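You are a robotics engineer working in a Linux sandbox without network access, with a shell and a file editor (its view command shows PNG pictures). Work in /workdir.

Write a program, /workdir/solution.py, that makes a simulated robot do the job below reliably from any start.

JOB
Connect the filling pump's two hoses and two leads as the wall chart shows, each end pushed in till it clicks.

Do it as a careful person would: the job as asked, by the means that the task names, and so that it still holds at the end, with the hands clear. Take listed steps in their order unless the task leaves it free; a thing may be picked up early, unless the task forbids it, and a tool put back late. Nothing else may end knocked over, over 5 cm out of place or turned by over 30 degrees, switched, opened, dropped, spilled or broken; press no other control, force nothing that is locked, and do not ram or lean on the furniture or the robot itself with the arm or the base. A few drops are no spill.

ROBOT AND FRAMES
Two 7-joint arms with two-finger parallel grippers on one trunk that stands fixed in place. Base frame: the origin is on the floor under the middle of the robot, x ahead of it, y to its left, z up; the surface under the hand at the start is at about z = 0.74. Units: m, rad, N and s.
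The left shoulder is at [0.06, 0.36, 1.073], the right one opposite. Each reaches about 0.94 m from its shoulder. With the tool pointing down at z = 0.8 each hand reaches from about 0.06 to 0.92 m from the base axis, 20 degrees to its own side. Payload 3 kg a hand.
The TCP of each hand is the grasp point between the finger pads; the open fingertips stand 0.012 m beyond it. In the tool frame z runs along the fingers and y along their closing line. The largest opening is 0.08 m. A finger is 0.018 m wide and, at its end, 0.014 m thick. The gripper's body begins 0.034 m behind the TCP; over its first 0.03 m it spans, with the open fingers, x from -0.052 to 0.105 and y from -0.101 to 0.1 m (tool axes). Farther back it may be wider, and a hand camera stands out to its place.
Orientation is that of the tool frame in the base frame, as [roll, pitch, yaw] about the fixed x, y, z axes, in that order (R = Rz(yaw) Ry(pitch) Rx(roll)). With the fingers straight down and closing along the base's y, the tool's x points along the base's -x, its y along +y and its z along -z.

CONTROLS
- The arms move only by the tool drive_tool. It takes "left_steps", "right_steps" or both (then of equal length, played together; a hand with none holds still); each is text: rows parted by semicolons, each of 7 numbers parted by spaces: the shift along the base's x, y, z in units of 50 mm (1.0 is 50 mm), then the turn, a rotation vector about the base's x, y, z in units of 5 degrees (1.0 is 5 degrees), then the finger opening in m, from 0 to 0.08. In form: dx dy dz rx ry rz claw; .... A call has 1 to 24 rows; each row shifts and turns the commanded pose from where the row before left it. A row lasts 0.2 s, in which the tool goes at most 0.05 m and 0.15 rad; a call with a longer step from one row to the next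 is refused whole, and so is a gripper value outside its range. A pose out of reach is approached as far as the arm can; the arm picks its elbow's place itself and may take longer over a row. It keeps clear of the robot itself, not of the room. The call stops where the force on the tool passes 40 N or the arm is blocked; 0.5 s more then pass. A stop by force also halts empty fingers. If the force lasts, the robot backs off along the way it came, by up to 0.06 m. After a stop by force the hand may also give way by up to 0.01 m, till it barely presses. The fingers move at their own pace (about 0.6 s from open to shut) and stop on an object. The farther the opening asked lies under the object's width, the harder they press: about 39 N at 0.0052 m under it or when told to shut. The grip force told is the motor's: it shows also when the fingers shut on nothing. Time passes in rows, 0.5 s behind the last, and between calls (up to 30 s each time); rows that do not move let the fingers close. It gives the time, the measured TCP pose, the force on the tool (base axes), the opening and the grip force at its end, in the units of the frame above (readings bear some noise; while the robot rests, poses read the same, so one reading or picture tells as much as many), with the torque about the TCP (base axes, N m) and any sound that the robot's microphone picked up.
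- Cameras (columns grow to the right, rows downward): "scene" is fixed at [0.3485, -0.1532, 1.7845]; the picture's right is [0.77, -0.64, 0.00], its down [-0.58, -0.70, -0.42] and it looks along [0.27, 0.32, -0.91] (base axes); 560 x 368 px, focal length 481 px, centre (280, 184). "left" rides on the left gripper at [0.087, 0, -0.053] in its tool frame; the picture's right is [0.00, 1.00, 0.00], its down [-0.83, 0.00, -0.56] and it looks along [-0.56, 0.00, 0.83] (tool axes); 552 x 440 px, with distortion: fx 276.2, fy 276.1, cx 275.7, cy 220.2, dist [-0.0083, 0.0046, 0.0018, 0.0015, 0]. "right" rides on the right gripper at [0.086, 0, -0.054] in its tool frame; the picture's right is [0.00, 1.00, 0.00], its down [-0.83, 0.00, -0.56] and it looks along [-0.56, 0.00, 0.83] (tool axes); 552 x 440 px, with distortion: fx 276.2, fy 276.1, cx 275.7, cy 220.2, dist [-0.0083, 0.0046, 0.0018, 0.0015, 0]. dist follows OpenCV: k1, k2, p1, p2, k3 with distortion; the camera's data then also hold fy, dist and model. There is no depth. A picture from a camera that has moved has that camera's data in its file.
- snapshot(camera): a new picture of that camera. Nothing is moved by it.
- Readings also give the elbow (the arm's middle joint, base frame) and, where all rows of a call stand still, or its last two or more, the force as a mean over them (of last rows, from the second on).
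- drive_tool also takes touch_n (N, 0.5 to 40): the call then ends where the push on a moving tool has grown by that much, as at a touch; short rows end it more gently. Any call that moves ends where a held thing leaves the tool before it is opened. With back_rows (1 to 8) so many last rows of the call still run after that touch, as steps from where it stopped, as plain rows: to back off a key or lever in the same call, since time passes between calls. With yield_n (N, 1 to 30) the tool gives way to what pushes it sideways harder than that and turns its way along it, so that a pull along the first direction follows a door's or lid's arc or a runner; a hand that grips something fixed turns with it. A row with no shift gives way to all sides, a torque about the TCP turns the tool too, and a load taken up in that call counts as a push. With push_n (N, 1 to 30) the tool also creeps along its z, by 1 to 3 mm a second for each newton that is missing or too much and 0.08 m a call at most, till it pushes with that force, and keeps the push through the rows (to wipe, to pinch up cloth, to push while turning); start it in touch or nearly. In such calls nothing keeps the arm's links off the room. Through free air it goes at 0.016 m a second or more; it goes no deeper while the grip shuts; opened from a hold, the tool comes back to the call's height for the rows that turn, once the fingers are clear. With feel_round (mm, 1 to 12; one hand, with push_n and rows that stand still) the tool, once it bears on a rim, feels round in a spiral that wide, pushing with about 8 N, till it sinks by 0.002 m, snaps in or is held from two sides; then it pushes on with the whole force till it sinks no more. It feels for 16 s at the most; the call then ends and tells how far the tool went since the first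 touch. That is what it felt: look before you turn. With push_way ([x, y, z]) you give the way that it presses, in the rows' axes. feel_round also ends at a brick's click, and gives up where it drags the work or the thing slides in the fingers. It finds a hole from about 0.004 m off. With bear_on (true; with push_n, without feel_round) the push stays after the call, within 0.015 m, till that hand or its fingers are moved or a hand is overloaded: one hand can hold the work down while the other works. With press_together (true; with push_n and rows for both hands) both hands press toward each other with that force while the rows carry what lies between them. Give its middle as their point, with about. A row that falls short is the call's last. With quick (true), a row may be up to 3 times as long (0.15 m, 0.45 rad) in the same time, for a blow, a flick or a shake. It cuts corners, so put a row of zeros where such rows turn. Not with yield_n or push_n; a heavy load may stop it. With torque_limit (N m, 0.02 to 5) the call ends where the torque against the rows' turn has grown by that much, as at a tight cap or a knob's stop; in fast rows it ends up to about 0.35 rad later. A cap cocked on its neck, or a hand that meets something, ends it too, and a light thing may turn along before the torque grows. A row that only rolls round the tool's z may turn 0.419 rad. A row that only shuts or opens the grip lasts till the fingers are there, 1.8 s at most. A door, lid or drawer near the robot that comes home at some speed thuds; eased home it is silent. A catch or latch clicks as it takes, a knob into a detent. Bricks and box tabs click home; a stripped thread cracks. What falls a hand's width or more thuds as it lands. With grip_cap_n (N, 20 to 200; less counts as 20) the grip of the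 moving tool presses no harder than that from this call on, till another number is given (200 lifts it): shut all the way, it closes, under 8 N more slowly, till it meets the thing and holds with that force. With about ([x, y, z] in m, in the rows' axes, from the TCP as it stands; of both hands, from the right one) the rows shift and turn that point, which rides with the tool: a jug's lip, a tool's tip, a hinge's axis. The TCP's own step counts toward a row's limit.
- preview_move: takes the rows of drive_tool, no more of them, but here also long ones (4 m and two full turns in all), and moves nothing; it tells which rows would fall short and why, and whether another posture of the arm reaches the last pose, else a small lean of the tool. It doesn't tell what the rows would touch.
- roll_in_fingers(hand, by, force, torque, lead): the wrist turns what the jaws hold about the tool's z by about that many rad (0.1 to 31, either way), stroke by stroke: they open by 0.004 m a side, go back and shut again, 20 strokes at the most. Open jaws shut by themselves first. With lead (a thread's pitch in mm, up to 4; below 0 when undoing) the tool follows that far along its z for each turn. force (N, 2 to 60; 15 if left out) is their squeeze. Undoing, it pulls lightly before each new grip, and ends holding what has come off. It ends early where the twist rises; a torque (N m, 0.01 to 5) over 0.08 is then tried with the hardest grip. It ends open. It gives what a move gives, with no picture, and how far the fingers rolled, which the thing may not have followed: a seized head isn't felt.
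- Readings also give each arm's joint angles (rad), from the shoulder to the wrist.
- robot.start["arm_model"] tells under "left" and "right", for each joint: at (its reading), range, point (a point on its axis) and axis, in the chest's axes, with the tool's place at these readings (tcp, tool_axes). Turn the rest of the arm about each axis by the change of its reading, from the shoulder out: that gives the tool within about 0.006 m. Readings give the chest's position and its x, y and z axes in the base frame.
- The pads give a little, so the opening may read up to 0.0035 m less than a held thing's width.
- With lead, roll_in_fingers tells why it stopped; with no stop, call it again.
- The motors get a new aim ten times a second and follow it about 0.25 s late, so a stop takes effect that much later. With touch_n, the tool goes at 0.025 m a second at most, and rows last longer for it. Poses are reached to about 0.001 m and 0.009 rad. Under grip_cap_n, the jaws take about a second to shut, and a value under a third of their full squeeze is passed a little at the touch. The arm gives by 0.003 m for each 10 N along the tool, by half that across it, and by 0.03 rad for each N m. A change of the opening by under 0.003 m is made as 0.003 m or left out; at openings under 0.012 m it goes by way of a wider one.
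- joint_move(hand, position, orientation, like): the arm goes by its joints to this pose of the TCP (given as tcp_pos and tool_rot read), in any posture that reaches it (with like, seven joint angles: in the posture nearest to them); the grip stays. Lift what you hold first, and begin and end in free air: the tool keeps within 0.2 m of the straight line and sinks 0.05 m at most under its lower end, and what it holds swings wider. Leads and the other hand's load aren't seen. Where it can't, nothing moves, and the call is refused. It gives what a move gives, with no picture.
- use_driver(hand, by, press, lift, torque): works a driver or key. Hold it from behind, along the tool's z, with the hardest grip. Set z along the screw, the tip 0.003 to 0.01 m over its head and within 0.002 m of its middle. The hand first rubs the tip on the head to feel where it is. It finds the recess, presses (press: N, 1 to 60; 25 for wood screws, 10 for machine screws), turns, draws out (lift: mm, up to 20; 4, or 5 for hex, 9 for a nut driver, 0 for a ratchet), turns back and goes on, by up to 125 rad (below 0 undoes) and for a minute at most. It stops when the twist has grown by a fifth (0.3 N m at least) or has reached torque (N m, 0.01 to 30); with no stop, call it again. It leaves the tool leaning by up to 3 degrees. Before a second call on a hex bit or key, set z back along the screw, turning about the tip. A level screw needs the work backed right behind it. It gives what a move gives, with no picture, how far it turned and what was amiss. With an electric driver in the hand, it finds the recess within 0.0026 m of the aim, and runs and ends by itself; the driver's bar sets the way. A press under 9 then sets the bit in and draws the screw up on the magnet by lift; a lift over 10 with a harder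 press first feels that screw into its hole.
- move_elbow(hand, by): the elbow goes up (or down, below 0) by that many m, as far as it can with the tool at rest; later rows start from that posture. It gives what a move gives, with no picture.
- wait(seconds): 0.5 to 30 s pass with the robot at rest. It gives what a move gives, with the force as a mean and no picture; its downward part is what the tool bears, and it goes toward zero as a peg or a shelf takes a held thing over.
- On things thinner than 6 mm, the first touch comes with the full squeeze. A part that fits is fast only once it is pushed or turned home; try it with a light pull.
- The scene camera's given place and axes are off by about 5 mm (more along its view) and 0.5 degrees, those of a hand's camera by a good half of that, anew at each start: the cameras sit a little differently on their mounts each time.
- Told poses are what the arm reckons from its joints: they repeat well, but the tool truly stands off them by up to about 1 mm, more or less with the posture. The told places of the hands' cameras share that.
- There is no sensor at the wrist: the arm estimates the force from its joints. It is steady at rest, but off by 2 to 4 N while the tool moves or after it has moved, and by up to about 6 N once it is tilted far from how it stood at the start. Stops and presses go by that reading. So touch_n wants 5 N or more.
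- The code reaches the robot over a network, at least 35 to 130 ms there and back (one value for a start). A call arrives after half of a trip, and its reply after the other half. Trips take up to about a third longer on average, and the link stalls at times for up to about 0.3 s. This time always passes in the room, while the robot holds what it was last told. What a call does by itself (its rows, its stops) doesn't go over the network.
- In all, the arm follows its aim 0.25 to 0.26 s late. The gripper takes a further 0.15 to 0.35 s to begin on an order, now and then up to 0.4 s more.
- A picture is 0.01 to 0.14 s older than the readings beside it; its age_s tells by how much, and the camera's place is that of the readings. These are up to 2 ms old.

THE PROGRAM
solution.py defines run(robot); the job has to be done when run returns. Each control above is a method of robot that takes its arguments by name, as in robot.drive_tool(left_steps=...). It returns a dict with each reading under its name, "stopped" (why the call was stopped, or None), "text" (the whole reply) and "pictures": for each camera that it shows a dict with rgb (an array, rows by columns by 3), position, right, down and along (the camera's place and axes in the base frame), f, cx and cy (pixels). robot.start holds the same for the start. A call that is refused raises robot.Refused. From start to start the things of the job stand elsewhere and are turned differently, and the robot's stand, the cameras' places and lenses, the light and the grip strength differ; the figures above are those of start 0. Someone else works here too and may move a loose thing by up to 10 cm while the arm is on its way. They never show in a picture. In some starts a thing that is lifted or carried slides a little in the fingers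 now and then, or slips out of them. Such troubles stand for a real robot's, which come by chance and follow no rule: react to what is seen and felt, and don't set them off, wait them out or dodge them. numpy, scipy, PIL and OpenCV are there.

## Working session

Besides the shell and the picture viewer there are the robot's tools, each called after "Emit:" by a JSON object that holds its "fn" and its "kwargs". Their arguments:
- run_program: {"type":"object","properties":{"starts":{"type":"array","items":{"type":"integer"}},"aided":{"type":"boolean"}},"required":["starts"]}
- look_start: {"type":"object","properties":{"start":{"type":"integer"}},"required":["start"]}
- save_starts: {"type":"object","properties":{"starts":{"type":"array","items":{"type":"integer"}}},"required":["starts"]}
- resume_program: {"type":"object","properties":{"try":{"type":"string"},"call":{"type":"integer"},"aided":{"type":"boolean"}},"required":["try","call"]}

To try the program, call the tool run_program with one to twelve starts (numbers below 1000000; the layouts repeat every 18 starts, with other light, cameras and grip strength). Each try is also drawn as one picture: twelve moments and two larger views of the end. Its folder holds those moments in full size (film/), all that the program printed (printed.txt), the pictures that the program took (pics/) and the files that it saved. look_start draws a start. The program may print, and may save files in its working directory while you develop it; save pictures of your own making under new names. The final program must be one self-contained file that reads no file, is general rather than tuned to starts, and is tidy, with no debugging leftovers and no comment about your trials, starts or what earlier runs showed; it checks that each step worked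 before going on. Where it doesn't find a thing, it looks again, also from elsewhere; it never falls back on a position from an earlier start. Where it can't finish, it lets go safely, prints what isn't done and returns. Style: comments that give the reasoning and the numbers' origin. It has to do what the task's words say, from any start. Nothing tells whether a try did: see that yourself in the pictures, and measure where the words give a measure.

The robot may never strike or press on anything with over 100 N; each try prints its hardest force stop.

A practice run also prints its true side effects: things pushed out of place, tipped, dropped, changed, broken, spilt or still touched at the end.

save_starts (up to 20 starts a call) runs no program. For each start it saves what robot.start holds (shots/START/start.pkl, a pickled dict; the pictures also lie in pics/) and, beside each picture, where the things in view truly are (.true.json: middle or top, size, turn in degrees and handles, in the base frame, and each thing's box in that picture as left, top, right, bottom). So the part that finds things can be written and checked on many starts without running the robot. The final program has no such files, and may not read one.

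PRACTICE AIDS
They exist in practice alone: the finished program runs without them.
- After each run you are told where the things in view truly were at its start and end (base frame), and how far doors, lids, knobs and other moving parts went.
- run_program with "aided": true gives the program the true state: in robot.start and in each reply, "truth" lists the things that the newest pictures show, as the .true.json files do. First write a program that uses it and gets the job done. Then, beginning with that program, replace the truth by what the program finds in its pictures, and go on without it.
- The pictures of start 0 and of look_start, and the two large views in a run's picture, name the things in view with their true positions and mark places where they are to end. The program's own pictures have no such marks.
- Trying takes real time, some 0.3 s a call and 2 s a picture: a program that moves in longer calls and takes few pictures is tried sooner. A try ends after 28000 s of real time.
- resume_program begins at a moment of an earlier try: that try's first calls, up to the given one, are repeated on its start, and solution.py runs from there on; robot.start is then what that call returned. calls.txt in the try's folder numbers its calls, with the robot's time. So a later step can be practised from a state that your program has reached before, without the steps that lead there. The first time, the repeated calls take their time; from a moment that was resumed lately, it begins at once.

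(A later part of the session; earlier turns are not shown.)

Emit:
{"fn": "run_program", "kwargs": {"starts": [5000,5001,5002,5003,5004,5005,5006,5007,5008,5009,5010,5011]}}

```text
start 5000: the program ran to its end; ended at 635 s after 430 calls; force stops 0; side effects: none; picture: runs/042_start5000/film.png
truly, at the start (base frame, m): blue hose middle [0.513, 0.129, 0.744]; blue coupling middle [0.515, 0.412, 0.748], turned -78.0 degrees; blue coupling middle [0.489, -0.153, 0.748], turned -69.0 degrees; red hose middle [0.484, 0.151, 0.749]; red coupling middle [0.432, 0.429, 0.748], turned -175.0 degrees; red coupling middle [0.543, -0.126, 0.748], turned 12.0 degrees; black lead middle [0.63, 0.221, 0.743]; black plug middle [0.619, 0.41, 0.746], turned 47.0 degrees; black plug middle [0.641, 0.031, 0.746], turned 46.0 degrees; yellow lead middle [0.587, -0.004, 0.743]; yellow plug middle [0.591, 0.188, 0.746], turned 33.0 degrees; yellow plug middle [0.584, -0.196, 0.746], turned 69.0 degrees; yellow switch box middle [0.776, -0.1, 0.787], turned -90.0 degrees; nozzle stand middle [0.777, -0.222, 0.853], turned -90.0 degrees; white supply can middle [0.745, 0.443, 0.838], turned -95.0 degrees; filling pump middle [0.776, 0.105, 0.817], turned -90.0 degrees
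truly, at the end (base frame, m): blue hose middle [0.587, 0.294, 0.764]; blue coupling middle [0.715, 0.445, 0.79], turned 115.0 degrees; blue coupling middle [0.715, 0.134, 0.79], turned -100.0 degrees; red hose middle [0.583, -0.074, 0.768]; red coupling middle [0.715, 0.076, 0.79], turned 91.0 degrees; red coupling middle [0.715, -0.222, 0.79], turned 90.0 degrees; black lead middle [0.615, 0.258, 0.768]; black plug middle [0.711, 0.31, 0.79], turned -179.0 degrees; black plug middle [0.712, 0.192, 0.79], turned 90.0 degrees; yellow lead middle [0.615, -0.035, 0.768]; yellow plug middle [0.714, 0.018, 0.79], turned 113.0 degrees; yellow plug middle [0.714, -0.1, 0.79], turned 51.0 degrees; tester spray middle [0.376, -0.702, 0.779], turned -90.0 degrees; yellow cloth middle [0.529, -0.498, 0.758], its own corners [[0.488, -0.56, 0.743], [0.463, -0.434, 0.764], [0.56, -0.522, 0.782], [0.589, -0.623, 0.742]], 27% lying open; white tester jar middle [0.496, -0.732, 0.766], turned -90.0 degrees; teal balm jar middle [0.531, 0.756, 0.757], turned 170.0 degrees
yellow lead: taking a plug to start box SIGNAL
yellow lead: clicked into start box SIGNAL
yellow lead: taking a plug to pump SWITCH
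yellow lead: clicked into pump SWITCH
black lead: moving a plug to a free spot
black lead: taking a plug to 12 V unit DC
black lead: clicked into 12 V unit DC
black lead: moving a plug to a free spot
black lead: taking a plug to pump POWER
black lead: clicked into pump POWER
red hose: taking a plug to nozzle INLET
red hose: clicked into nozzle INLET
red hose: taking a plug to pump OUT
red hose: clicked into pump OUT
blue hose: taking a plug to can OUTLET
blue hose: clicked into can OUTLET
blue hose: taking a plug to pump IN
blue hose: clicked into pump IN

start 5001: the program ran to its end; ended at 832 s after 471 calls; force stops 0; side effects: none; picture: runs/042_start5001/film.png
truly, at the start (base frame, m): blue hose middle [0.515, 0.204, 0.744]; blue coupling middle [0.552, 0.485, 0.748], turned -167.0 degrees; blue coupling middle [0.48, -0.076, 0.748], turned -121.0 degrees; red hose middle [0.587, 0.07, 0.744]; red coupling middle [0.576, 0.352, 0.748], turned -160.0 degrees; red coupling middle [0.622, -0.21, 0.748], turned -17.0 degrees; black lead middle [0.618, 0.289, 0.743]; black plug middle [0.645, 0.477, 0.746], turned 31.0 degrees; black plug middle [0.59, 0.101, 0.746], turned 28.0 degrees; yellow lead middle [0.692, 0.059, 0.743]; yellow plug middle [0.71, 0.25, 0.746], turned 28.0 degrees; yellow plug middle [0.673, -0.132, 0.746], turned 64.0 degrees; light switch rocker middle [0.884, 0.25, 1.243], turned to 7.0 degrees (shut -7.0, open 7.0)
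truly, at the end (base frame, m): blue hose middle [0.637, 0.345, 0.764]; blue coupling middle [0.765, 0.496, 0.79], turned -93.0 degrees; blue coupling middle [0.765, 0.184, 0.79], turned -69.0 degrees; red hose middle [0.625, -0.026, 0.768]; red coupling middle [0.765, 0.126, 0.79], turned 97.0 degrees; red coupling middle [0.742, -0.177, 0.79], turned -17.0 degrees; black lead middle [0.665, 0.302, 0.768]; black plug middle [0.762, 0.347, 0.79], turned 136.0 degrees; black plug middle [0.762, 0.242, 0.79], turned 90.0 degrees; yellow lead middle [0.665, 0.015, 0.766]; yellow plug middle [0.764, 0.068, 0.79], turned 154.0 degrees; yellow plug middle [0.764, -0.05, 0.79], turned 46.0 degrees; tester spray middle [0.426, -0.652, 0.779], turned -90.0 degrees; yellow cloth middle [0.579, -0.448, 0.758], its own corners [[0.537, -0.51, 0.743], [0.513, -0.384, 0.764], [0.61, -0.472, 0.782], [0.639, -0.573, 0.742]], 27% lying open; white tester jar middle [0.546, -0.682, 0.766], turned -90.0 degrees
truly, parts that move: light switch rocker turns from -7 (shut) to 7 (open) degrees: 7 at the start, 7 to 7 on the way, 7 at the end
yellow lead: moving a plug to a free spot
yellow lead: moving a plug to a free spot
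yellow lead: taking a plug to start box SIGNAL
yellow lead: clicked into start box SIGNAL
yellow lead: taking a plug to pump SWITCH
yellow lead: clicked into pump SWITCH
black lead: taking a plug to 12 V unit DC
black lead: clicked into 12 V unit DC
black lead: moving a plug to a free spot
black lead: taking a plug to pump POWER
black lead: clicked into pump POWER
blue hose: taking a plug to can OUTLET
blue hose: clicked into can OUTLET
blue hose: taking a plug to pump IN
blue hose: clicked into pump IN
red hose: lifting it clear of the others
red hose: taking a plug to nozzle INLET
red hose: clicked into nozzle INLET
red hose: taking a plug to pump OUT
red hose: clicked into pump OUT

start 5002: the program ran to its end; ended at 839 s after 468 calls; force stops 0; side effects: none; picture: runs/042_start5002/film.png
truly, at the start (base frame, m): blue hose middle [0.461, 0.084, 0.744]; blue coupling middle [0.475, 0.366, 0.748], turned -165.0 degrees; blue coupling middle [0.449, -0.199, 0.748], turned -123.0 degrees; red hose middle [0.505, 0.011, 0.744]; red coupling middle [0.518, 0.293, 0.748], turned -153.0 degrees; red coupling middle [0.492, -0.272, 0.748], turned -19.0 degrees; black lead middle [0.621, 0.286, 0.743]; black plug middle [0.677, 0.467, 0.746], turned 27.0 degrees; black plug middle [0.565, 0.104, 0.746], turned 25.0 degrees; yellow lead middle [0.589, -0.07, 0.743]; yellow plug middle [0.624, 0.119, 0.746], turned 23.0 degrees; yellow plug middle [0.554, -0.258, 0.746], turned 59.0 degrees; white supply can middle [0.768, 0.438, 0.838], turned -92.0 degrees; nozzle stand middle [0.706, -0.218, 0.853], turned -88.0 degrees; yellow switch box middle [0.76, -0.078, 0.787], turned -92.0 degrees; power unit middle [0.749, 0.313, 0.785],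 turned -92.0 degrees
truly, at the end (base frame, m): blue hose middle [0.586, 0.289, 0.764]; blue coupling middle [0.715, 0.438, 0.79], turned 114.0 degrees; blue coupling middle [0.715, 0.134, 0.79], turned 83.0 degrees; red hose middle [0.568, -0.07, 0.768]; red coupling middle [0.715, 0.076, 0.79], turned -85.0 degrees; red coupling middle [0.68, -0.219, 0.79], turned 40.0 degrees; black lead middle [0.617, 0.259, 0.766]; black plug middle [0.711, 0.313, 0.791], turned -3.0 degrees; black plug middle [0.712, 0.192, 0.79], turned 90.0 degrees; yellow lead middle [0.614, -0.023, 0.767]; yellow plug middle [0.714, 0.018, 0.79], turned 105.0 degrees; yellow plug middle [0.714, -0.077, 0.79], turned 57.0 degrees; tester spray middle [0.376, -0.702, 0.779], turned -90.0 degrees; yellow cloth middle [0.529, -0.498, 0.758], its own corners [[0.488, -0.56, 0.743], [0.463, -0.434, 0.764], [0.56, -0.522, 0.782], [0.589, -0.623, 0.742]], 27% lying open; white tester jar middle [0.496, -0.732, 0.766], turned -90.0 degrees
yellow lead: taking a plug to start box SIGNAL
yellow lead: clicked into start box SIGNAL
yellow lead: taking a plug to pump SWITCH
yellow lead: clicked into pump SWITCH
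black lead: moving a plug to a free spot
black lead: lifting it clear of the others
black lead: taking a plug to 12 V unit DC
black lead: clicked into 12 V unit DC
black lead: taking a plug to pump POWER
black lead: clicked into pump POWER
blue hose: taking a plug to can OUTLET
blue hose: clicked into can OUTLET
blue hose: taking a plug to pump IN
blue hose: clicked into pump IN
red hose: lifting it clear of the others
red hose: taking a plug to nozzle INLET
red hose: clicked into nozzle INLET
red hose: taking a plug to pump OUT
red hose: clicked into pump OUT

start 5003: the program ran to its end; ended at 705 s after 429 calls; force stops 1, the hardest at 40 N; side effects: none; picture: runs/042_start5003/film.png
truly, at the start (base frame, m): blue hose middle [0.482, 0.12, 0.744]; blue coupling middle [0.497, 0.403, 0.748], turned -166.0 degrees; blue coupling middle [0.467, -0.162, 0.748], turned -124.0 degrees; red hose middle [0.533, 0.059, 0.744]; red coupling middle [0.543, 0.342, 0.748], turned -153.0 degrees; red coupling middle [0.524, -0.223, 0.748], turned -19.0 degrees; black lead middle [0.603, 0.283, 0.743]; black plug middle [0.556, 0.467, 0.746], turned 56.0 degrees; black plug middle [0.649, 0.099, 0.746], turned 43.0 degrees; yellow lead middle [0.596, 0.07, 0.743]; yellow plug middle [0.588, 0.261, 0.746], turned 28.0 degrees; yellow plug middle [0.587, -0.122, 0.746], turned 77.0 degrees; yellow switch box middle [0.717, -0.08, 0.787], turned -88.0 degrees; white supply can middle [0.742, 0.438, 0.838], turned -84.0 degrees; nozzle stand middle [0.759, -0.223, 0.853], turned -84.0 degrees; power unit middle [0.728, 0.294, 0.785], turned -85.0 degrees
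truly, at the end (base frame, m): blue hose middle [0.586, 0.291, 0.764]; blue coupling middle [0.715, 0.437, 0.79], turned 114.0 degrees; blue coupling middle [0.715, 0.134, 0.79], turned 68.0 degrees; red hose middle [0.586, -0.078, 0.769]; red coupling middle [0.715, 0.076, 0.79], turned -89.0 degrees; red coupling middle [0.715, -0.224, 0.79], turned -90.0 degrees; black lead middle [0.609, 0.245, 0.769]; black plug middle [0.701, 0.29, 0.79], turned -4.0 degrees; black plug middle [0.712, 0.192, 0.79], turned 90.0 degrees; yellow lead middle [0.604, -0.018, 0.767]; yellow plug middle [0.714, 0.018, 0.79], turned 95.0 degrees; yellow plug middle [0.69, -0.078, 0.79], turned -99.0 degrees; tester spray middle [0.376, -0.702, 0.779], turned -90.0 degrees; yellow cloth middle [0.529, -0.498, 0.758], its own corners [[0.487, -0.56, 0.743], [0.463, -0.434, 0.764], [0.56, -0.522, 0.782], [0.589, -0.623, 0.742]], 27% lying open; white tester jar middle [0.496, -0.732, 0.766], turned -90.0 degrees
yellow lead: taking a plug to start box SIGNAL
yellow lead: clicked into start box SIGNAL
yellow lead: taking a plug to pump SWITCH
yellow lead: clicked into pump SWITCH
black lead: taking a plug to 12 V unit DC
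black lead: clicked into 12 V unit DC
black lead: taking a plug to pump POWER
black lead: clicked into pump POWER
blue hose: taking a plug to can OUTLET
blue hose: clicked into can OUTLET
blue hose: taking a plug to pump IN
blue hose: clicked into pump IN
red hose: lifting it clear of the others
red hose: taking a plug to nozzle INLET
red hose: clicked into nozzle INLET
red hose: taking a plug to pump OUT
red hose: clicked into pump OUT

start 5004: the program ran to its end; ended at 1119 s after 637 calls; force stops 0; side effects: none; picture: runs/042_start5004/film.png
truly, at the start (base frame, m): blue hose middle [0.507, 0.19, 0.745]; blue coupling middle [0.44, 0.464, 0.748], turned -135.0 degrees; blue coupling middle [0.598, -0.078, 0.749], turned 113.0 degrees; red hose middle [0.561, 0.064, 0.744]; red coupling middle [0.589, 0.346, 0.748], turned -135.0 degrees; red coupling middle [0.534, -0.218, 0.748], turned -66.0 degrees; black lead middle [0.619, 0.238, 0.743]; black plug middle [0.662, 0.422, 0.746], turned 165.0 degrees; black plug middle [0.619, 0.051, 0.747], turned 110.0 degrees; yellow lead middle [0.614, 0.009, 0.743]; yellow plug middle [0.593, 0.2, 0.746], turned 57.0 degrees; yellow plug middle [0.631, -0.183, 0.746], turned 24.0 degrees; white supply can middle [0.753, 0.441, 0.838], turned -96.0 degrees; power unit middle [0.745, 0.305, 0.785], turned -97.0 degrees; yellow switch box middle [0.742, -0.091, 0.787], turned -90.0 degrees; nozzle stand middle [0.73, -0.221, 0.853], turned -95.0 degrees
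truly, at the end (base frame, m): blue hose middle [0.587, 0.292, 0.764]; blue coupling middle [0.715, 0.442, 0.79], turned 106.0 degrees; blue coupling middle [0.715, 0.134, 0.79], turned 88.0 degrees; red hose middle [0.581, -0.071, 0.768]; red coupling middle [0.715, 0.076, 0.79], turned -90.0 degrees; red coupling middle [0.706, -0.221, 0.79], turned -90.0 degrees; black lead middle [0.617, 0.261, 0.766]; black plug middle [0.712, 0.307, 0.79], turned 136.0 degrees; black plug middle [0.712, 0.192, 0.79], turned 90.0 degrees; yellow lead middle [0.615, -0.027, 0.767]; yellow plug middle [0.714, 0.018, 0.79], turned -117.0 degrees; yellow plug middle [0.714, -0.09, 0.79], turned 23.0 degrees; tester spray middle [0.376, -0.702, 0.779], turned -90.0 degrees; yellow cloth middle [0.529, -0.498, 0.758], its own corners [[0.487, -0.56, 0.743], [0.463, -0.434, 0.764], [0.56, -0.522, 0.782], [0.589, -0.623, 0.742]], 27% lying open; white tester jar middle [0.496, -0.732, 0.766], turned -90.0 degrees
black lead: lifting it clear of the others
black lead: taking a plug to 12 V unit DC
black lead: clicked into 12 V unit DC
black lead: moving a plug to a free spot
black lead: taking a plug to pump POWER
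black lead: clicked into pump POWER
yellow lead: moving a plug to a free spot
yellow lead: taking a plug to start box SIGNAL
yellow lead: clicked into start box SIGNAL
yellow lead: moving a plug to a free spot
yellow lead: moving a plug to a free spot
yellow lead: moving a plug to a free spot
yellow lead: taking a plug to pump SWITCH
yellow lead: clicked into pump SWITCH
blue hose: lifting it clear of the others
blue hose: taking a plug to can OUTLET
blue hose: clicked into can OUTLET
blue hose: taking a plug to pump IN
blue hose: clicked into pump IN
red hose: lifting it clear of the others
red hose: taking a plug to nozzle INLET
red hose: clicked into nozzle INLET
red hose: taking a plug to pump OUT
red hose: clicked into pump OUT

start 5005: the program ran to its end; ended at 903 s after 506 calls; force stops 0; side effects: none; picture: runs/042_start5005/film.png
truly, at the start (base frame, m): blue hose middle [0.457, 0.138, 0.744]; blue coupling middle [0.448, 0.421, 0.748], turned -161.0 degrees; blue coupling middle [0.468, -0.145, 0.748], turned -119.0 degrees; red hose middle [0.576, 0.187, 0.744]; red coupling middle [0.631, 0.465, 0.748], turned -150.0 degrees; red coupling middle [0.521, -0.091, 0.748], turned -36.0 degrees; black lead middle [0.61, 0.149, 0.744]; black plug middle [0.631, 0.336, 0.746], turned 67.0 degrees; black plug middle [0.594, -0.04, 0.746], turned 170.0 degrees; yellow lead middle [0.617, 0.056, 0.744]; yellow plug middle [0.62, 0.247, 0.746], turned -15.0 degrees; yellow plug middle [0.605, -0.134, 0.746], turned 166.0 degrees; yellow switch box middle [0.745, -0.097, 0.787], turned -105.0 degrees; nozzle stand middle [0.731, -0.23, 0.853], turned -90.0 degrees; filling pump middle [0.776, 0.105, 0.817], turned -90.0 degrees
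truly, at the end (base frame, m): blue hose middle [0.584, 0.286, 0.764]; blue coupling middle [0.715, 0.427, 0.79], turned -137.0 degrees; blue coupling middle [0.715, 0.134, 0.79], turned -53.0 degrees; red hose middle [0.582, -0.078, 0.767]; red coupling middle [0.715, 0.076, 0.79], turned -63.0 degrees; red coupling middle [0.705, -0.228, 0.79], turned 69.0 degrees; black lead middle [0.616, 0.248, 0.767]; black plug middle [0.712, 0.31, 0.79], turned 90.0 degrees; black plug middle [0.712, 0.192, 0.79], turned 89.0 degrees; yellow lead middle [0.616, -0.035, 0.765]; yellow plug middle [0.714, 0.018, 0.79], turned -102.0 degrees; yellow plug middle [0.714, -0.098, 0.79], turned 108.0 degrees; tester spray middle [0.376, -0.702, 0.779], turned -90.0 degrees; yellow cloth middle [0.529, -0.498, 0.758], its own corners [[0.487, -0.56, 0.743], [0.463, -0.434, 0.764], [0.56, -0.522, 0.782], [0.589, -0.623, 0.742]], 27% lying open; white tester jar middle [0.496, -0.732, 0.766], turned -90.0 degrees
yellow lead: lifting it clear of the others
yellow lead: taking a plug to start box SIGNAL
yellow lead: clicked into start box SIGNAL
yellow lead: taking a plug to pump SWITCH
yellow lead: clicked into pump SWITCH
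black lead: lifting it clear of the others
black lead: taking a plug to 12 V unit DC
black lead: clicked into 12 V unit DC
black lead: taking a plug to pump POWER
black lead: clicked into pump POWER
blue hose: taking a plug to can OUTLET
blue hose: clicked into can OUTLET
blue hose: taking a plug to pump IN
blue hose: clicked into pump IN
red hose: lifting it clear of the others
red hose: lifting it clear of the others
red hose: taking a plug to nozzle INLET
red hose: clicked into nozzle INLET
red hose: taking a plug to pump OUT
red hose: clicked into pump OUT

start 5006: the program ran to its end; ended at 987 s after 542 calls; force stops 0; side effects: none; picture: runs/042_start5006/film.png
truly, at the start (base frame, m): blue hose middle [0.553, 0.194, 0.744]; blue coupling middle [0.508, 0.472, 0.748], turned -147.0 degrees; blue coupling middle [0.593, -0.086, 0.748], turned 96.0 degrees; red hose middle [0.56, 0.04, 0.745]; red coupling middle [0.63, 0.314, 0.748], turned 85.0 degrees; red coupling middle [0.505, -0.238, 0.748], turned -19.0 degrees; black lead middle [0.589, 0.215, 0.745]; black plug middle [0.614, 0.403, 0.746], turned -13.0 degrees; black plug middle [0.538, 0.035, 0.748], turned 68.0 degrees; yellow lead middle [0.583, -0.017, 0.745]; yellow plug middle [0.517, 0.162, 0.747], turned 118.0 degrees; yellow plug middle [0.631, -0.203, 0.746], turned 20.0 degrees; white supply can middle [0.751, 0.434, 0.838], turned -86.0 degrees; power unit middle [0.755, 0.307, 0.785], turned -88.0 degrees; yellow switch box middle [0.721, -0.09, 0.787], turned -103.0 degrees; nozzle stand middle [0.756, -0.217, 0.853], turned -91.0 degrees
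truly, at the end (base frame, m): blue hose middle [0.585, 0.288, 0.764]; blue coupling middle [0.714, 0.433, 0.79], turned 171.0 degrees; blue coupling middle [0.715, 0.134, 0.79], turned 83.0 degrees; red hose middle [0.584, -0.072, 0.768]; red coupling middle [0.715, 0.076, 0.79], turned -90.0 degrees; red coupling middle [0.715, -0.217, 0.79], turned -90.0 degrees; black lead middle [0.614, 0.256, 0.766]; black plug middle [0.708, 0.307, 0.791], turned 9.0 degrees; black plug middle [0.711, 0.192, 0.79], turned 89.0 degrees; yellow lead middle [0.608, -0.021, 0.766]; yellow plug middle [0.714, 0.018, 0.79], turned -173.0 degrees; yellow plug middle [0.695, -0.085, 0.79], turned 123.0 degrees; tester spray middle [0.376, -0.702, 0.779], turned -90.0 degrees; yellow cloth middle [0.529, -0.498, 0.758], its own corners [[0.488, -0.56, 0.743], [0.463, -0.434, 0.764], [0.56, -0.522, 0.782], [0.589, -0.623, 0.742]], 27% lying open; white tester jar middle [0.496, -0.732, 0.766], turned -90.0 degrees
yellow lead: lifting it clear of the others
yellow lead: taking a plug to start box SIGNAL
yellow lead: clicked into start box SIGNAL
yellow lead: taking a plug to pump SWITCH
yellow lead: clicked into pump SWITCH
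black lead: lifting it clear of the others
black lead: taking a plug to 12 V unit DC
black lead: clicked into 12 V unit DC
black lead: taking a plug to pump POWER
black lead: clicked into pump POWER
blue hose: lifting it clear of the others
blue hose: taking a plug to can OUTLET
blue hose: clicked into can OUTLET
blue hose: taking a plug to pump IN
blue hose: clicked into pump IN
red hose: lifting it clear of the others
red hose: taking a plug to nozzle INLET
red hose: clicked into nozzle INLET
red hose: taking a plug to pump OUT
red hose: clicked into pump OUT

start 5007: the program ran to its end; ended at 811 s after 475 calls; force stops 0; side effects: none; picture: runs/042_start5007/film.png
truly, at the start (base frame, m): blue hose middle [0.556, 0.192, 0.744]; blue coupling middle [0.56, 0.474, 0.748], turned -153.0 degrees; blue coupling middle [0.563, -0.091, 0.748], turned -129.0 degrees; red hose middle [0.589, 0.061, 0.744]; red coupling middle [0.583, 0.344, 0.748], turned -150.0 degrees; red coupling middle [0.594, -0.222, 0.748], turned -15.0 degrees; black lead middle [0.526, 0.187, 0.743]; black plug middle [0.525, 0.377, 0.746], turned 56.0 degrees; black plug middle [0.502, 0.001, 0.746], turned 129.0 degrees; yellow lead middle [0.675, 0.002, 0.743]; yellow plug middle [0.687, 0.193, 0.746], turned 30.0 degrees; yellow plug middle [0.663, -0.19, 0.746], turned 66.0 degrees; nozzle stand middle [0.799, -0.178, 0.853], turned -101.0 degrees; yellow switch box middle [0.826, -0.05, 0.787], turned -90.0 degrees; light switch rocker middle [0.884, 0.25, 1.243], turned to 7.0 degrees (shut -7.0, open 7.0)
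truly, at the end (base frame, m): blue hose middle [0.637, 0.338, 0.763]; blue coupling middle [0.765, 0.488, 0.79], turned -121.0 degrees; blue coupling middle [0.765, 0.179, 0.79], turned 21.0 degrees; red hose middle [0.635, -0.032, 0.767]; red coupling middle [0.765, 0.121, 0.79], turned -64.0 degrees; red coupling middle [0.765, -0.177, 0.79], turned -146.0 degrees; black lead middle [0.653, 0.29, 0.769]; black plug middle [0.738, 0.343, 0.791], turned 17.0 degrees; black plug middle [0.761, 0.237, 0.789], turned -18.0 degrees; yellow lead middle [0.665, 0.012, 0.767]; yellow plug middle [0.764, 0.063, 0.79], turned 142.0 degrees; yellow plug middle [0.764, -0.05, 0.79], turned 58.0 degrees; tester spray middle [0.426, -0.652, 0.779], turned -90.0 degrees; yellow cloth middle [0.579, -0.448, 0.758], its own corners [[0.537, -0.51, 0.743], [0.513, -0.384, 0.764], [0.61, -0.472, 0.782], [0.639, -0.573, 0.742]], 27% lying open; white tester jar middle [0.546, -0.682, 0.766], turned -90.0 degrees
truly, parts that move: light switch rocker turns from -7 (shut) to 7 (open) degrees: 7 at the start, 7 to 7 on the way, 7 at the end
yellow lead: taking a plug to start box SIGNAL
yellow lead: clicked into start box SIGNAL
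yellow lead: taking a plug to pump SWITCH
yellow lead: clicked into pump SWITCH
black lead: moving a plug to a free spot
black lead: taking a plug to 12 V unit DC
black lead: clicked into 12 V unit DC
black lead: taking a plug to pump POWER
black lead: clicked into pump POWER
blue hose: taking a plug to can OUTLET
blue hose: clicked into can OUTLET
blue hose: taking a plug to pump IN
blue hose: clicked into pump IN
red hose: lifting it clear of the others
red hose: taking a plug to nozzle INLET
red hose: clicked into nozzle INLET
red hose: taking a plug to pump OUT
red hose: clicked into pump OUT

start 5008: the program ran to its end; ended at 1010 s after 578 calls; force stops 0; side effects: none; picture: runs/042_start5008/film.png
truly, at the start (base frame, m): blue hose middle [0.51, 0.172, 0.745]; blue coupling middle [0.538, 0.454, 0.748], turned 90.0 degrees; blue coupling middle [0.486, -0.109, 0.748], turned -35.0 degrees; red hose middle [0.607, 0.012, 0.744]; red coupling middle [0.654, 0.291, 0.748], turned -150.0 degrees; red coupling middle [0.561, -0.267, 0.748], turned -53.0 degrees; black lead middle [0.536, 0.266, 0.743]; black plug middle [0.495, 0.451, 0.746], turned 35.0 degrees; black plug middle [0.592, 0.084, 0.746], turned 49.0 degrees; yellow lead middle [0.568, 0.067, 0.744]; yellow plug middle [0.517, 0.252, 0.746], turned 16.0 degrees; yellow plug middle [0.61, -0.12, 0.747], turned 100.0 degrees; light switch rocker middle [0.834, 0.2, 1.243], turned to 7.0 degrees (shut -7.0, open 7.0); white supply can middle [0.739, 0.438, 0.838], turned -94.0 degrees; power unit middle [0.745, 0.303, 0.785], turned -77.0 degrees; filling pump middle [0.752, 0.096, 0.817], turned -92.0 degrees
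truly, at the end (base frame, m): blue hose middle [0.588, 0.286, 0.764]; blue coupling middle [0.715, 0.439, 0.79], turned 123.0 degrees; blue coupling middle [0.715, 0.125, 0.79], turned 87.0 degrees; red hose middle [0.585, -0.087, 0.767]; red coupling middle [0.715, 0.066, 0.79], turned -70.0 degrees; red coupling middle [0.715, -0.232, 0.79], turned 106.0 degrees; black lead middle [0.617, 0.248, 0.765]; black plug middle [0.711, 0.3, 0.79], turned -29.0 degrees; black plug middle [0.712, 0.183, 0.79], turned -20.0 degrees; yellow lead middle [0.625, -0.019, 0.769]; yellow plug middle [0.714, 0.009, 0.79], turned -91.0 degrees; yellow plug middle [0.714, -0.1, 0.79], turned -88.0 degrees; tester spray middle [0.376, -0.702, 0.779], turned -90.0 degrees; yellow cloth middle [0.529, -0.498, 0.758], its own corners [[0.487, -0.56, 0.743], [0.463, -0.434, 0.764], [0.56, -0.522, 0.782], [0.589, -0.623, 0.742]], 27% lying open; white tester jar middle [0.496, -0.732, 0.766], turned -90.0 degrees; teal balm jar middle [0.531, 0.756, 0.757], turned 170.0 degrees
truly, parts that move: light switch rocker turns from -7 (shut) to 7 (open) degrees: 7 at the start, 7 to 7 on the way, 7 at the end
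yellow lead: moving a plug to a free spot
yellow lead: taking a plug to start box SIGNAL
yellow lead: clicked into start box SIGNAL
yellow lead: moving a plug to a free spot
yellow lead: taking a plug to pump SWITCH
yellow lead: clicked into pump SWITCH
black lead: lifting it clear of the others
black lead: taking a plug to 12 V unit DC
black lead: clicked into 12 V unit DC
black lead: taking a plug to pump POWER
black lead: clicked into pump POWER
blue hose: taking a plug to can OUTLET
blue hose: clicked into can OUTLET
blue hose: taking a plug to pump IN
blue hose: clicked into pump IN
red hose: lifting it clear of the others
red hose: taking a plug to nozzle INLET
red hose: clicked into nozzle INLET
red hose: taking a plug to pump OUT
red hose: clicked into pump OUT

start 5009: the program ran to its end; ended at 739 s after 459 calls; force stops 0; side effects: none; picture: runs/042_start5009/film.png
truly, at the start (base frame, m): blue hose middle [0.442, 0.111, 0.744]; blue coupling middle [0.43, 0.393, 0.748], turned -160.0 degrees; blue coupling middle [0.453, -0.172, 0.748], turned -118.0 degrees; red hose middle [0.553, 0.038, 0.744]; red coupling middle [0.523, 0.32, 0.748], turned -151.0 degrees; red coupling middle [0.583, -0.243, 0.748], turned -9.0 degrees; black lead middle [0.569, 0.244, 0.743]; black plug middle [0.55, 0.433, 0.746], turned 44.0 degrees; black plug middle [0.615, 0.061, 0.746], turned 40.0 degrees; yellow lead middle [0.581, -0.004, 0.743]; yellow plug middle [0.548, 0.185, 0.746], turned 52.0 degrees; yellow plug middle [0.621, -0.191, 0.746], turned 87.0 degrees; yellow switch box middle [0.751, -0.08, 0.787], turned -92.0 degrees; nozzle stand middle [0.742, -0.227, 0.853], turned -82.0 degrees; light switch rocker middle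 [0.834, 0.2, 1.243], turned to 7.0 degrees (shut -7.0, open 7.0); filling pump middle [0.776, 0.105, 0.817], turned -90.0 degrees
truly, at the end (base frame, m): blue hose middle [0.588, 0.295, 0.764]; blue coupling middle [0.715, 0.448, 0.79], turned 131.0 degrees; blue coupling middle [0.715, 0.134, 0.79], turned 83.0 degrees; red hose middle [0.586, -0.077, 0.768]; red coupling middle [0.715, 0.076, 0.79], turned -90.0 degrees; red coupling middle [0.715, -0.23, 0.79], turned -91.0 degrees; black lead middle [0.615, 0.258, 0.769]; black plug middle [0.712, 0.311, 0.79], turned 114.0 degrees; black plug middle [0.712, 0.192, 0.79], turned 90.0 degrees; yellow lead middle [0.614, -0.024, 0.767]; yellow plug middle [0.714, 0.018, 0.79], turned 118.0 degrees; yellow plug middle [0.714, -0.079, 0.79], turned -68.0 degrees; tester spray middle [0.376, -0.702, 0.779], turned -90.0 degrees; yellow cloth middle [0.529, -0.498, 0.758], its own corners [[0.487, -0.56, 0.743], [0.463, -0.434, 0.764], [0.56, -0.522, 0.782], [0.589, -0.623, 0.742]], 27% lying open; white tester jar middle [0.496, -0.732, 0.766], turned -90.0 degrees
truly, parts that move: light switch rocker turns from -7 (shut) to 7 (open) degrees: 7 at the start, 7 to 7 on the way, 7 at the end
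yellow lead: taking a plug to start box SIGNAL
yellow lead: clicked into start box SIGNAL
yellow lead: moving a plug to a free spot
yellow lead: taking a plug to pump SWITCH
yellow lead: clicked into pump SWITCH
black lead: taking a plug to 12 V unit DC
black lead: clicked into 12 V unit DC
black lead: taking a plug to pump POWER
black lead: clicked into pump POWER
blue hose: taking a plug to can OUTLET
blue hose: clicked into can OUTLET
blue hose: taking a plug to pump IN
blue hose: clicked into pump IN
red hose: lifting it clear of the others
red hose: taking a plug to nozzle INLET
red hose: clicked into nozzle INLET
red hose: taking a plug to pump OUT
red hose: clicked into pump OUT

start 5010: the program ran to its end; ended at 1146 s after 644 calls; force stops 0; side effects: none; picture: runs/042_start5010/film.png
truly, at the start (base frame, m): blue hose middle [0.569, 0.209, 0.745]; blue coupling middle [0.506, 0.485, 0.748], turned -150.0 degrees; blue coupling middle [0.634, -0.066, 0.748], turned -121.0 degrees; red hose middle [0.598, 0.264, 0.747]; red coupling middle [0.552, 0.541, 0.748], turned 7.0 degrees; red coupling middle [0.695, 0.0, 0.752], turned -153.0 degrees; black lead middle [0.586, 0.272, 0.743]; black plug middle [0.637, 0.455, 0.746], turned -138.0 degrees; black plug middle [0.534, 0.089, 0.746], turned -66.0 degrees; yellow lead middle [0.681, 0.087, 0.743]; yellow plug middle [0.687, 0.279, 0.746], turned 33.0 degrees; yellow plug middle [0.676, -0.105, 0.746], turned 29.0 degrees; white supply can middle [0.747, 0.535, 0.838], turned -86.0 degrees; power unit middle [0.778, 0.397, 0.785], turned -85.0 degrees; light switch rocker middle [0.883, 0.3, 1.243], turned to 7.0 degrees (shut -7.0, open 7.0); filling pump middle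 [0.798, 0.208, 0.817], turned -91.0 degrees
truly, at the end (base frame, m): blue hose middle [0.614, 0.385, 0.764]; blue coupling middle [0.765, 0.237, 0.79], turned 47.0 degrees; red hose middle [0.635, 0.024, 0.769]; red coupling middle [0.765, 0.179, 0.79], turned 90.0 degrees; red coupling middle [0.765, -0.127, 0.79], turned 90.0 degrees; black lead middle [0.659, 0.348, 0.766]; black plug middle [0.749, 0.394, 0.791], turned -14.0 degrees; black plug middle [0.762, 0.295, 0.79], turned -36.0 degrees; yellow lead middle [0.668, 0.072, 0.764]; yellow plug middle [0.764, 0.121, 0.79], turned 120.0 degrees; yellow plug middle [0.764, 0.004, 0.79], turned 85.0 degrees; tester spray middle [0.426, -0.602, 0.779], turned -90.0 degrees; white tester jar middle [0.546, -0.632, 0.766], turned -90.0 degrees; yellow cloth middle [0.579, -0.398, 0.758], its own corners [[0.538, -0.46, 0.743], [0.513, -0.334, 0.764], [0.61, -0.422, 0.782], [0.639, -0.523, 0.742]], 27% lying open
truly, parts that move: light switch rocker turns from -7 (shut) to 7 (open) degrees: 7 at the start, 7 to 7 on the way, 7 at the end
yellow lead: lifting it clear of the others
yellow lead: taking a plug to start box SIGNAL
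yellow lead: clicked into start box SIGNAL
yellow lead: moving a plug to a free spot
yellow lead: taking a plug to pump SWITCH
yellow lead: clicked into pump SWITCH
black lead: lifting it clear of the others
black lead: taking a plug to 12 V unit DC
black lead: clicked into 12 V unit DC
black lead: moving a plug to a free spot
black lead: taking a plug to pump POWER
black lead: clicked into pump POWER
red hose: lifting it clear of the others
red hose: taking a plug to nozzle INLET
red hose: clicked into nozzle INLET
red hose: moving a plug to a free spot
red hose: taking a plug to pump OUT
red hose: clicked into pump OUT
blue hose: lifting it clear of the others
blue hose: taking a plug to can OUTLET
blue hose: clicked into can OUTLET
blue hose: taking a plug to pump IN
blue hose: clicked into pump IN

start 5011: the program ran to its end; ended at 938 s after 529 calls; force stops 1, the hardest at 40 N; side effects: none; picture: runs/042_start5011/film.png
truly, at the start (base frame, m): blue hose middle [0.623, 0.177, 0.745]; blue coupling middle [0.589, 0.456, 0.748], turned -166.0 degrees; blue coupling middle [0.691, -0.098, 0.748], turned -41.0 degrees; red hose middle [0.598, 0.032, 0.744]; red coupling middle [0.566, 0.313, 0.748], turned -86.0 degrees; red coupling middle [0.638, -0.249, 0.748], turned -10.0 degrees; black lead middle [0.631, 0.237, 0.744]; black plug middle [0.659, 0.424, 0.746], turned -1.0 degrees; black plug middle [0.581, 0.056, 0.753], turned -156.0 degrees; yellow lead middle [0.659, 0.037, 0.745]; yellow plug middle [0.711, 0.22, 0.746], turned -11.0 degrees; yellow plug middle [0.647, -0.153, 0.746], turned -174.0 degrees; nozzle stand middle [0.775, -0.228, 0.853], turned -84.0 degrees; yellow switch box middle [0.773, -0.092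, 0.787], turned -93.0 degrees
truly, at the end (base frame, m): blue hose middle [0.631, 0.287, 0.764]; blue coupling middle [0.753, 0.439, 0.79], turned 71.0 degrees; blue coupling middle [0.765, 0.13, 0.79], turned -64.0 degrees; red hose middle [0.627, -0.072, 0.765]; red coupling middle [0.765, 0.072, 0.79], turned 88.0 degrees; red coupling middle [0.748, -0.227, 0.79], turned -107.0 degrees; black lead middle [0.667, 0.256, 0.766]; black plug middle [0.761, 0.31, 0.791], turned -37.0 degrees; black plug middle [0.762, 0.188, 0.79], turned 52.0 degrees; yellow lead middle [0.657, -0.029, 0.767]; yellow plug middle [0.764, 0.014, 0.79], turned -91.0 degrees; yellow plug middle [0.745, -0.089, 0.79], turned -90.0 degrees; tester spray middle [0.426, -0.702, 0.779], turned -90.0 degrees; yellow cloth middle [0.579, -0.498, 0.758], its own corners [[0.538, -0.56, 0.743], [0.513, -0.434, 0.764], [0.61, -0.522, 0.782], [0.639, -0.623, 0.742]], 27% lying open; white tester jar middle [0.546, -0.732, 0.766], turned -90.0 degrees; teal balm jar middle [0.581, 0.756, 0.757], turned 170.0 degrees
yellow lead: moving a plug to a free spot
yellow lead: taking a plug to start box SIGNAL
yellow lead: clicked into start box SIGNAL
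yellow lead: taking a plug to pump SWITCH
yellow lead: clicked into pump SWITCH
black lead: lifting it clear of the others
black lead: taking a plug to 12 V unit DC
black lead: clicked into 12 V unit DC
black lead: taking a plug to pump POWER
black lead: clicked into pump POWER
blue hose: lifting it clear of the others
blue hose: taking a plug to can OUTLET
blue hose: clicked into can OUTLET
blue hose: taking a plug to pump IN
blue hose: clicked into pump IN
red hose: lifting it clear of the others
red hose: taking a plug to nozzle INLET
red hose: clicked into nozzle INLET
red hose: taking a plug to pump OUT
red hose: clicked into pump OUT
```

```bash
cd /workdir && cmp sol.py solution.py && echo same && ls runs/042_start5010 runs/042_start5010/film && for s in runs/042_start50*; do echo $s $(grep -c "clicked into" $s/printed.txt) $(grep -ci "not done" $s/printed.txt); done
```

```text
same
runs/042_start5010:
calls.txt
film
film.png
pics
printed.txt
solution.py

runs/042_start5010/film:
00_0s.png
01_43s.png
02_87s.png
03_130s.png
04_186s.png
05_267s.png
06_336s.png
07_476s.png
08_659s.png
09_839s.png
10_994s.png
11_1146s.png
runs/042_start5000 8 0
runs/042_start5001 8 0
runs/042_start5002 8 0
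runs/042_start5003 8 0
runs/042_start5004 8 0
runs/042_start5005 8 0
runs/042_start5006 8 0
runs/042_start5007 8 0
runs/042_start5008 8 0
runs/042_start5009 8 0
runs/042_start5010 8 0
runs/042_start5011 8 0
```

View /workdir/runs/042_start5010/film.png

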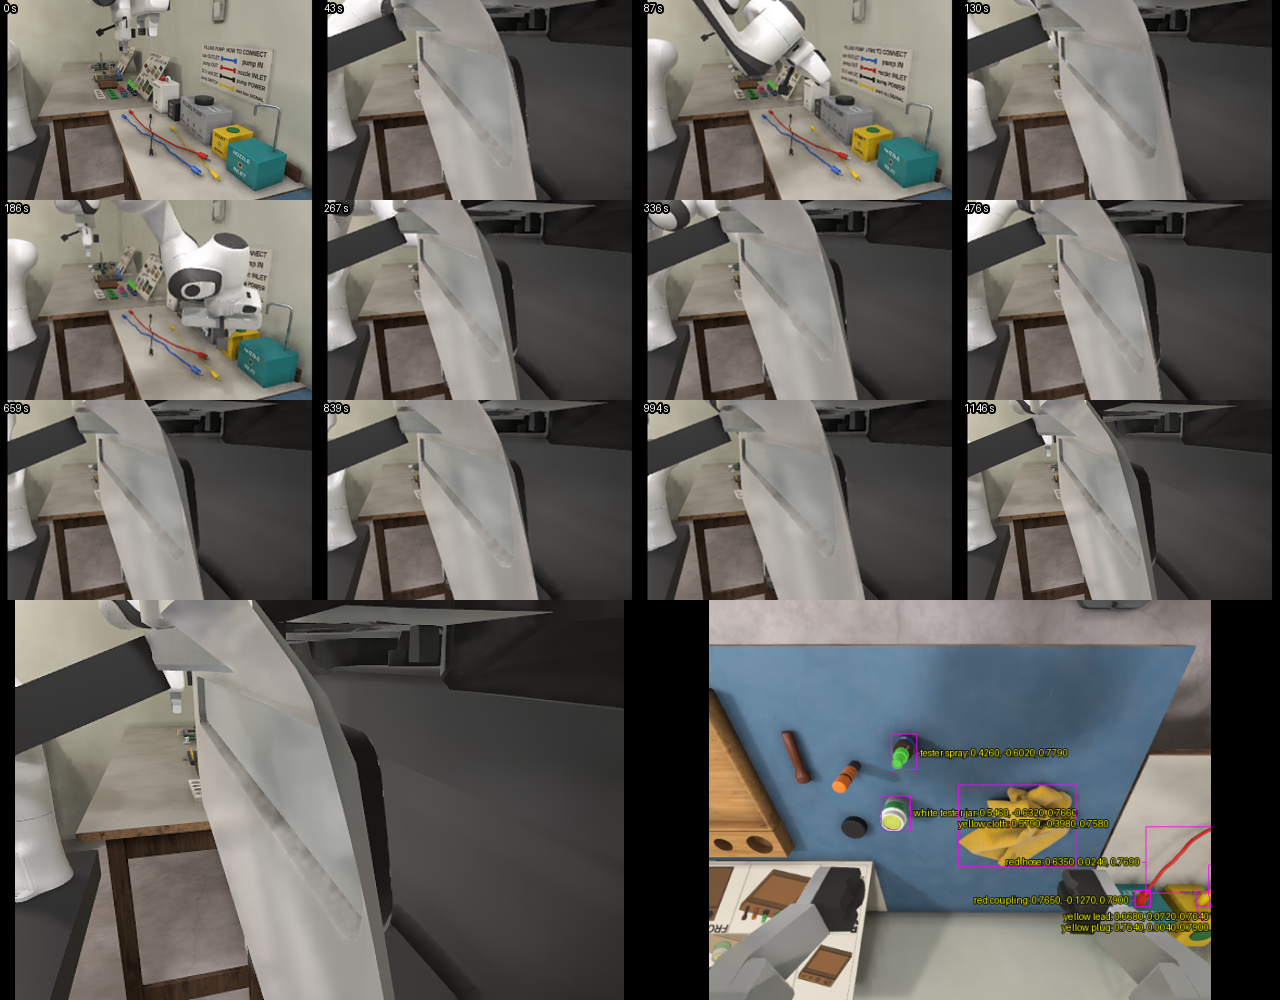

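```bash
cd /workdir && ls runs/042_start5010/pics | grep png | tail -8; tail -12 runs/042_start5010/calls.txt | cut -c1-200; cat mont.py
```

```text
687_left.png
688_right.png
690_left.png
691_right.png
693_left.png
694_right.png
696_left.png
697_right.png
633 1134.4 s snapshot
634 1136.4 s drive_tool
635 1136.4 s snapshot
636 1136.5 s snapshot
637 1137.8 s drive_tool
638 1137.9 s snapshot
639 1138.0 s snapshot
640 1139.3 s drive_tool
641 1139.3 s snapshot
642 1139.4 s snapshot
643 1143.7 s drive_tool
644 1146.1 s drive_tool
import sys,numpy as np
from PIL import Image,ImageDraw
def mont(files,out,cols=3,scale=1.0,labels=None):
    ims=[Image.open(f).convert('RGB') if isinstance(f,str) else Image.fromarray(f) for f in files]
    w=max(i.width for i in ims);h=max(i.height for i in ims)
    w=int(w*scale);h=int(h*scale)
    rows=(len(ims)+cols-1)//cols
    M=Image.new('RGB',(w*cols,h*rows))
    for k,i in enumerate(ims):
        i=i.resize((int(i.width*scale),int(i.height*scale)),Image.LANCZOS)
        lab=labels[k] if labels else (files[k][-28:] if isinstance(files[k],str) else str(k))
        d=ImageDraw.Draw(i); d.rectangle([0,0,6*len(lab)+4,11],fill=(0,0,0)); d.text((2,0),lab,fill=(255,255,0))
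        M.paste(i,((k%cols)*w,(k//cols)*h))
    M.save(out)
if __name__=='__main__':
    mont(sys.argv[4:],sys.argv[1],int(sys.argv[2]),float(sys.argv[3]))
```

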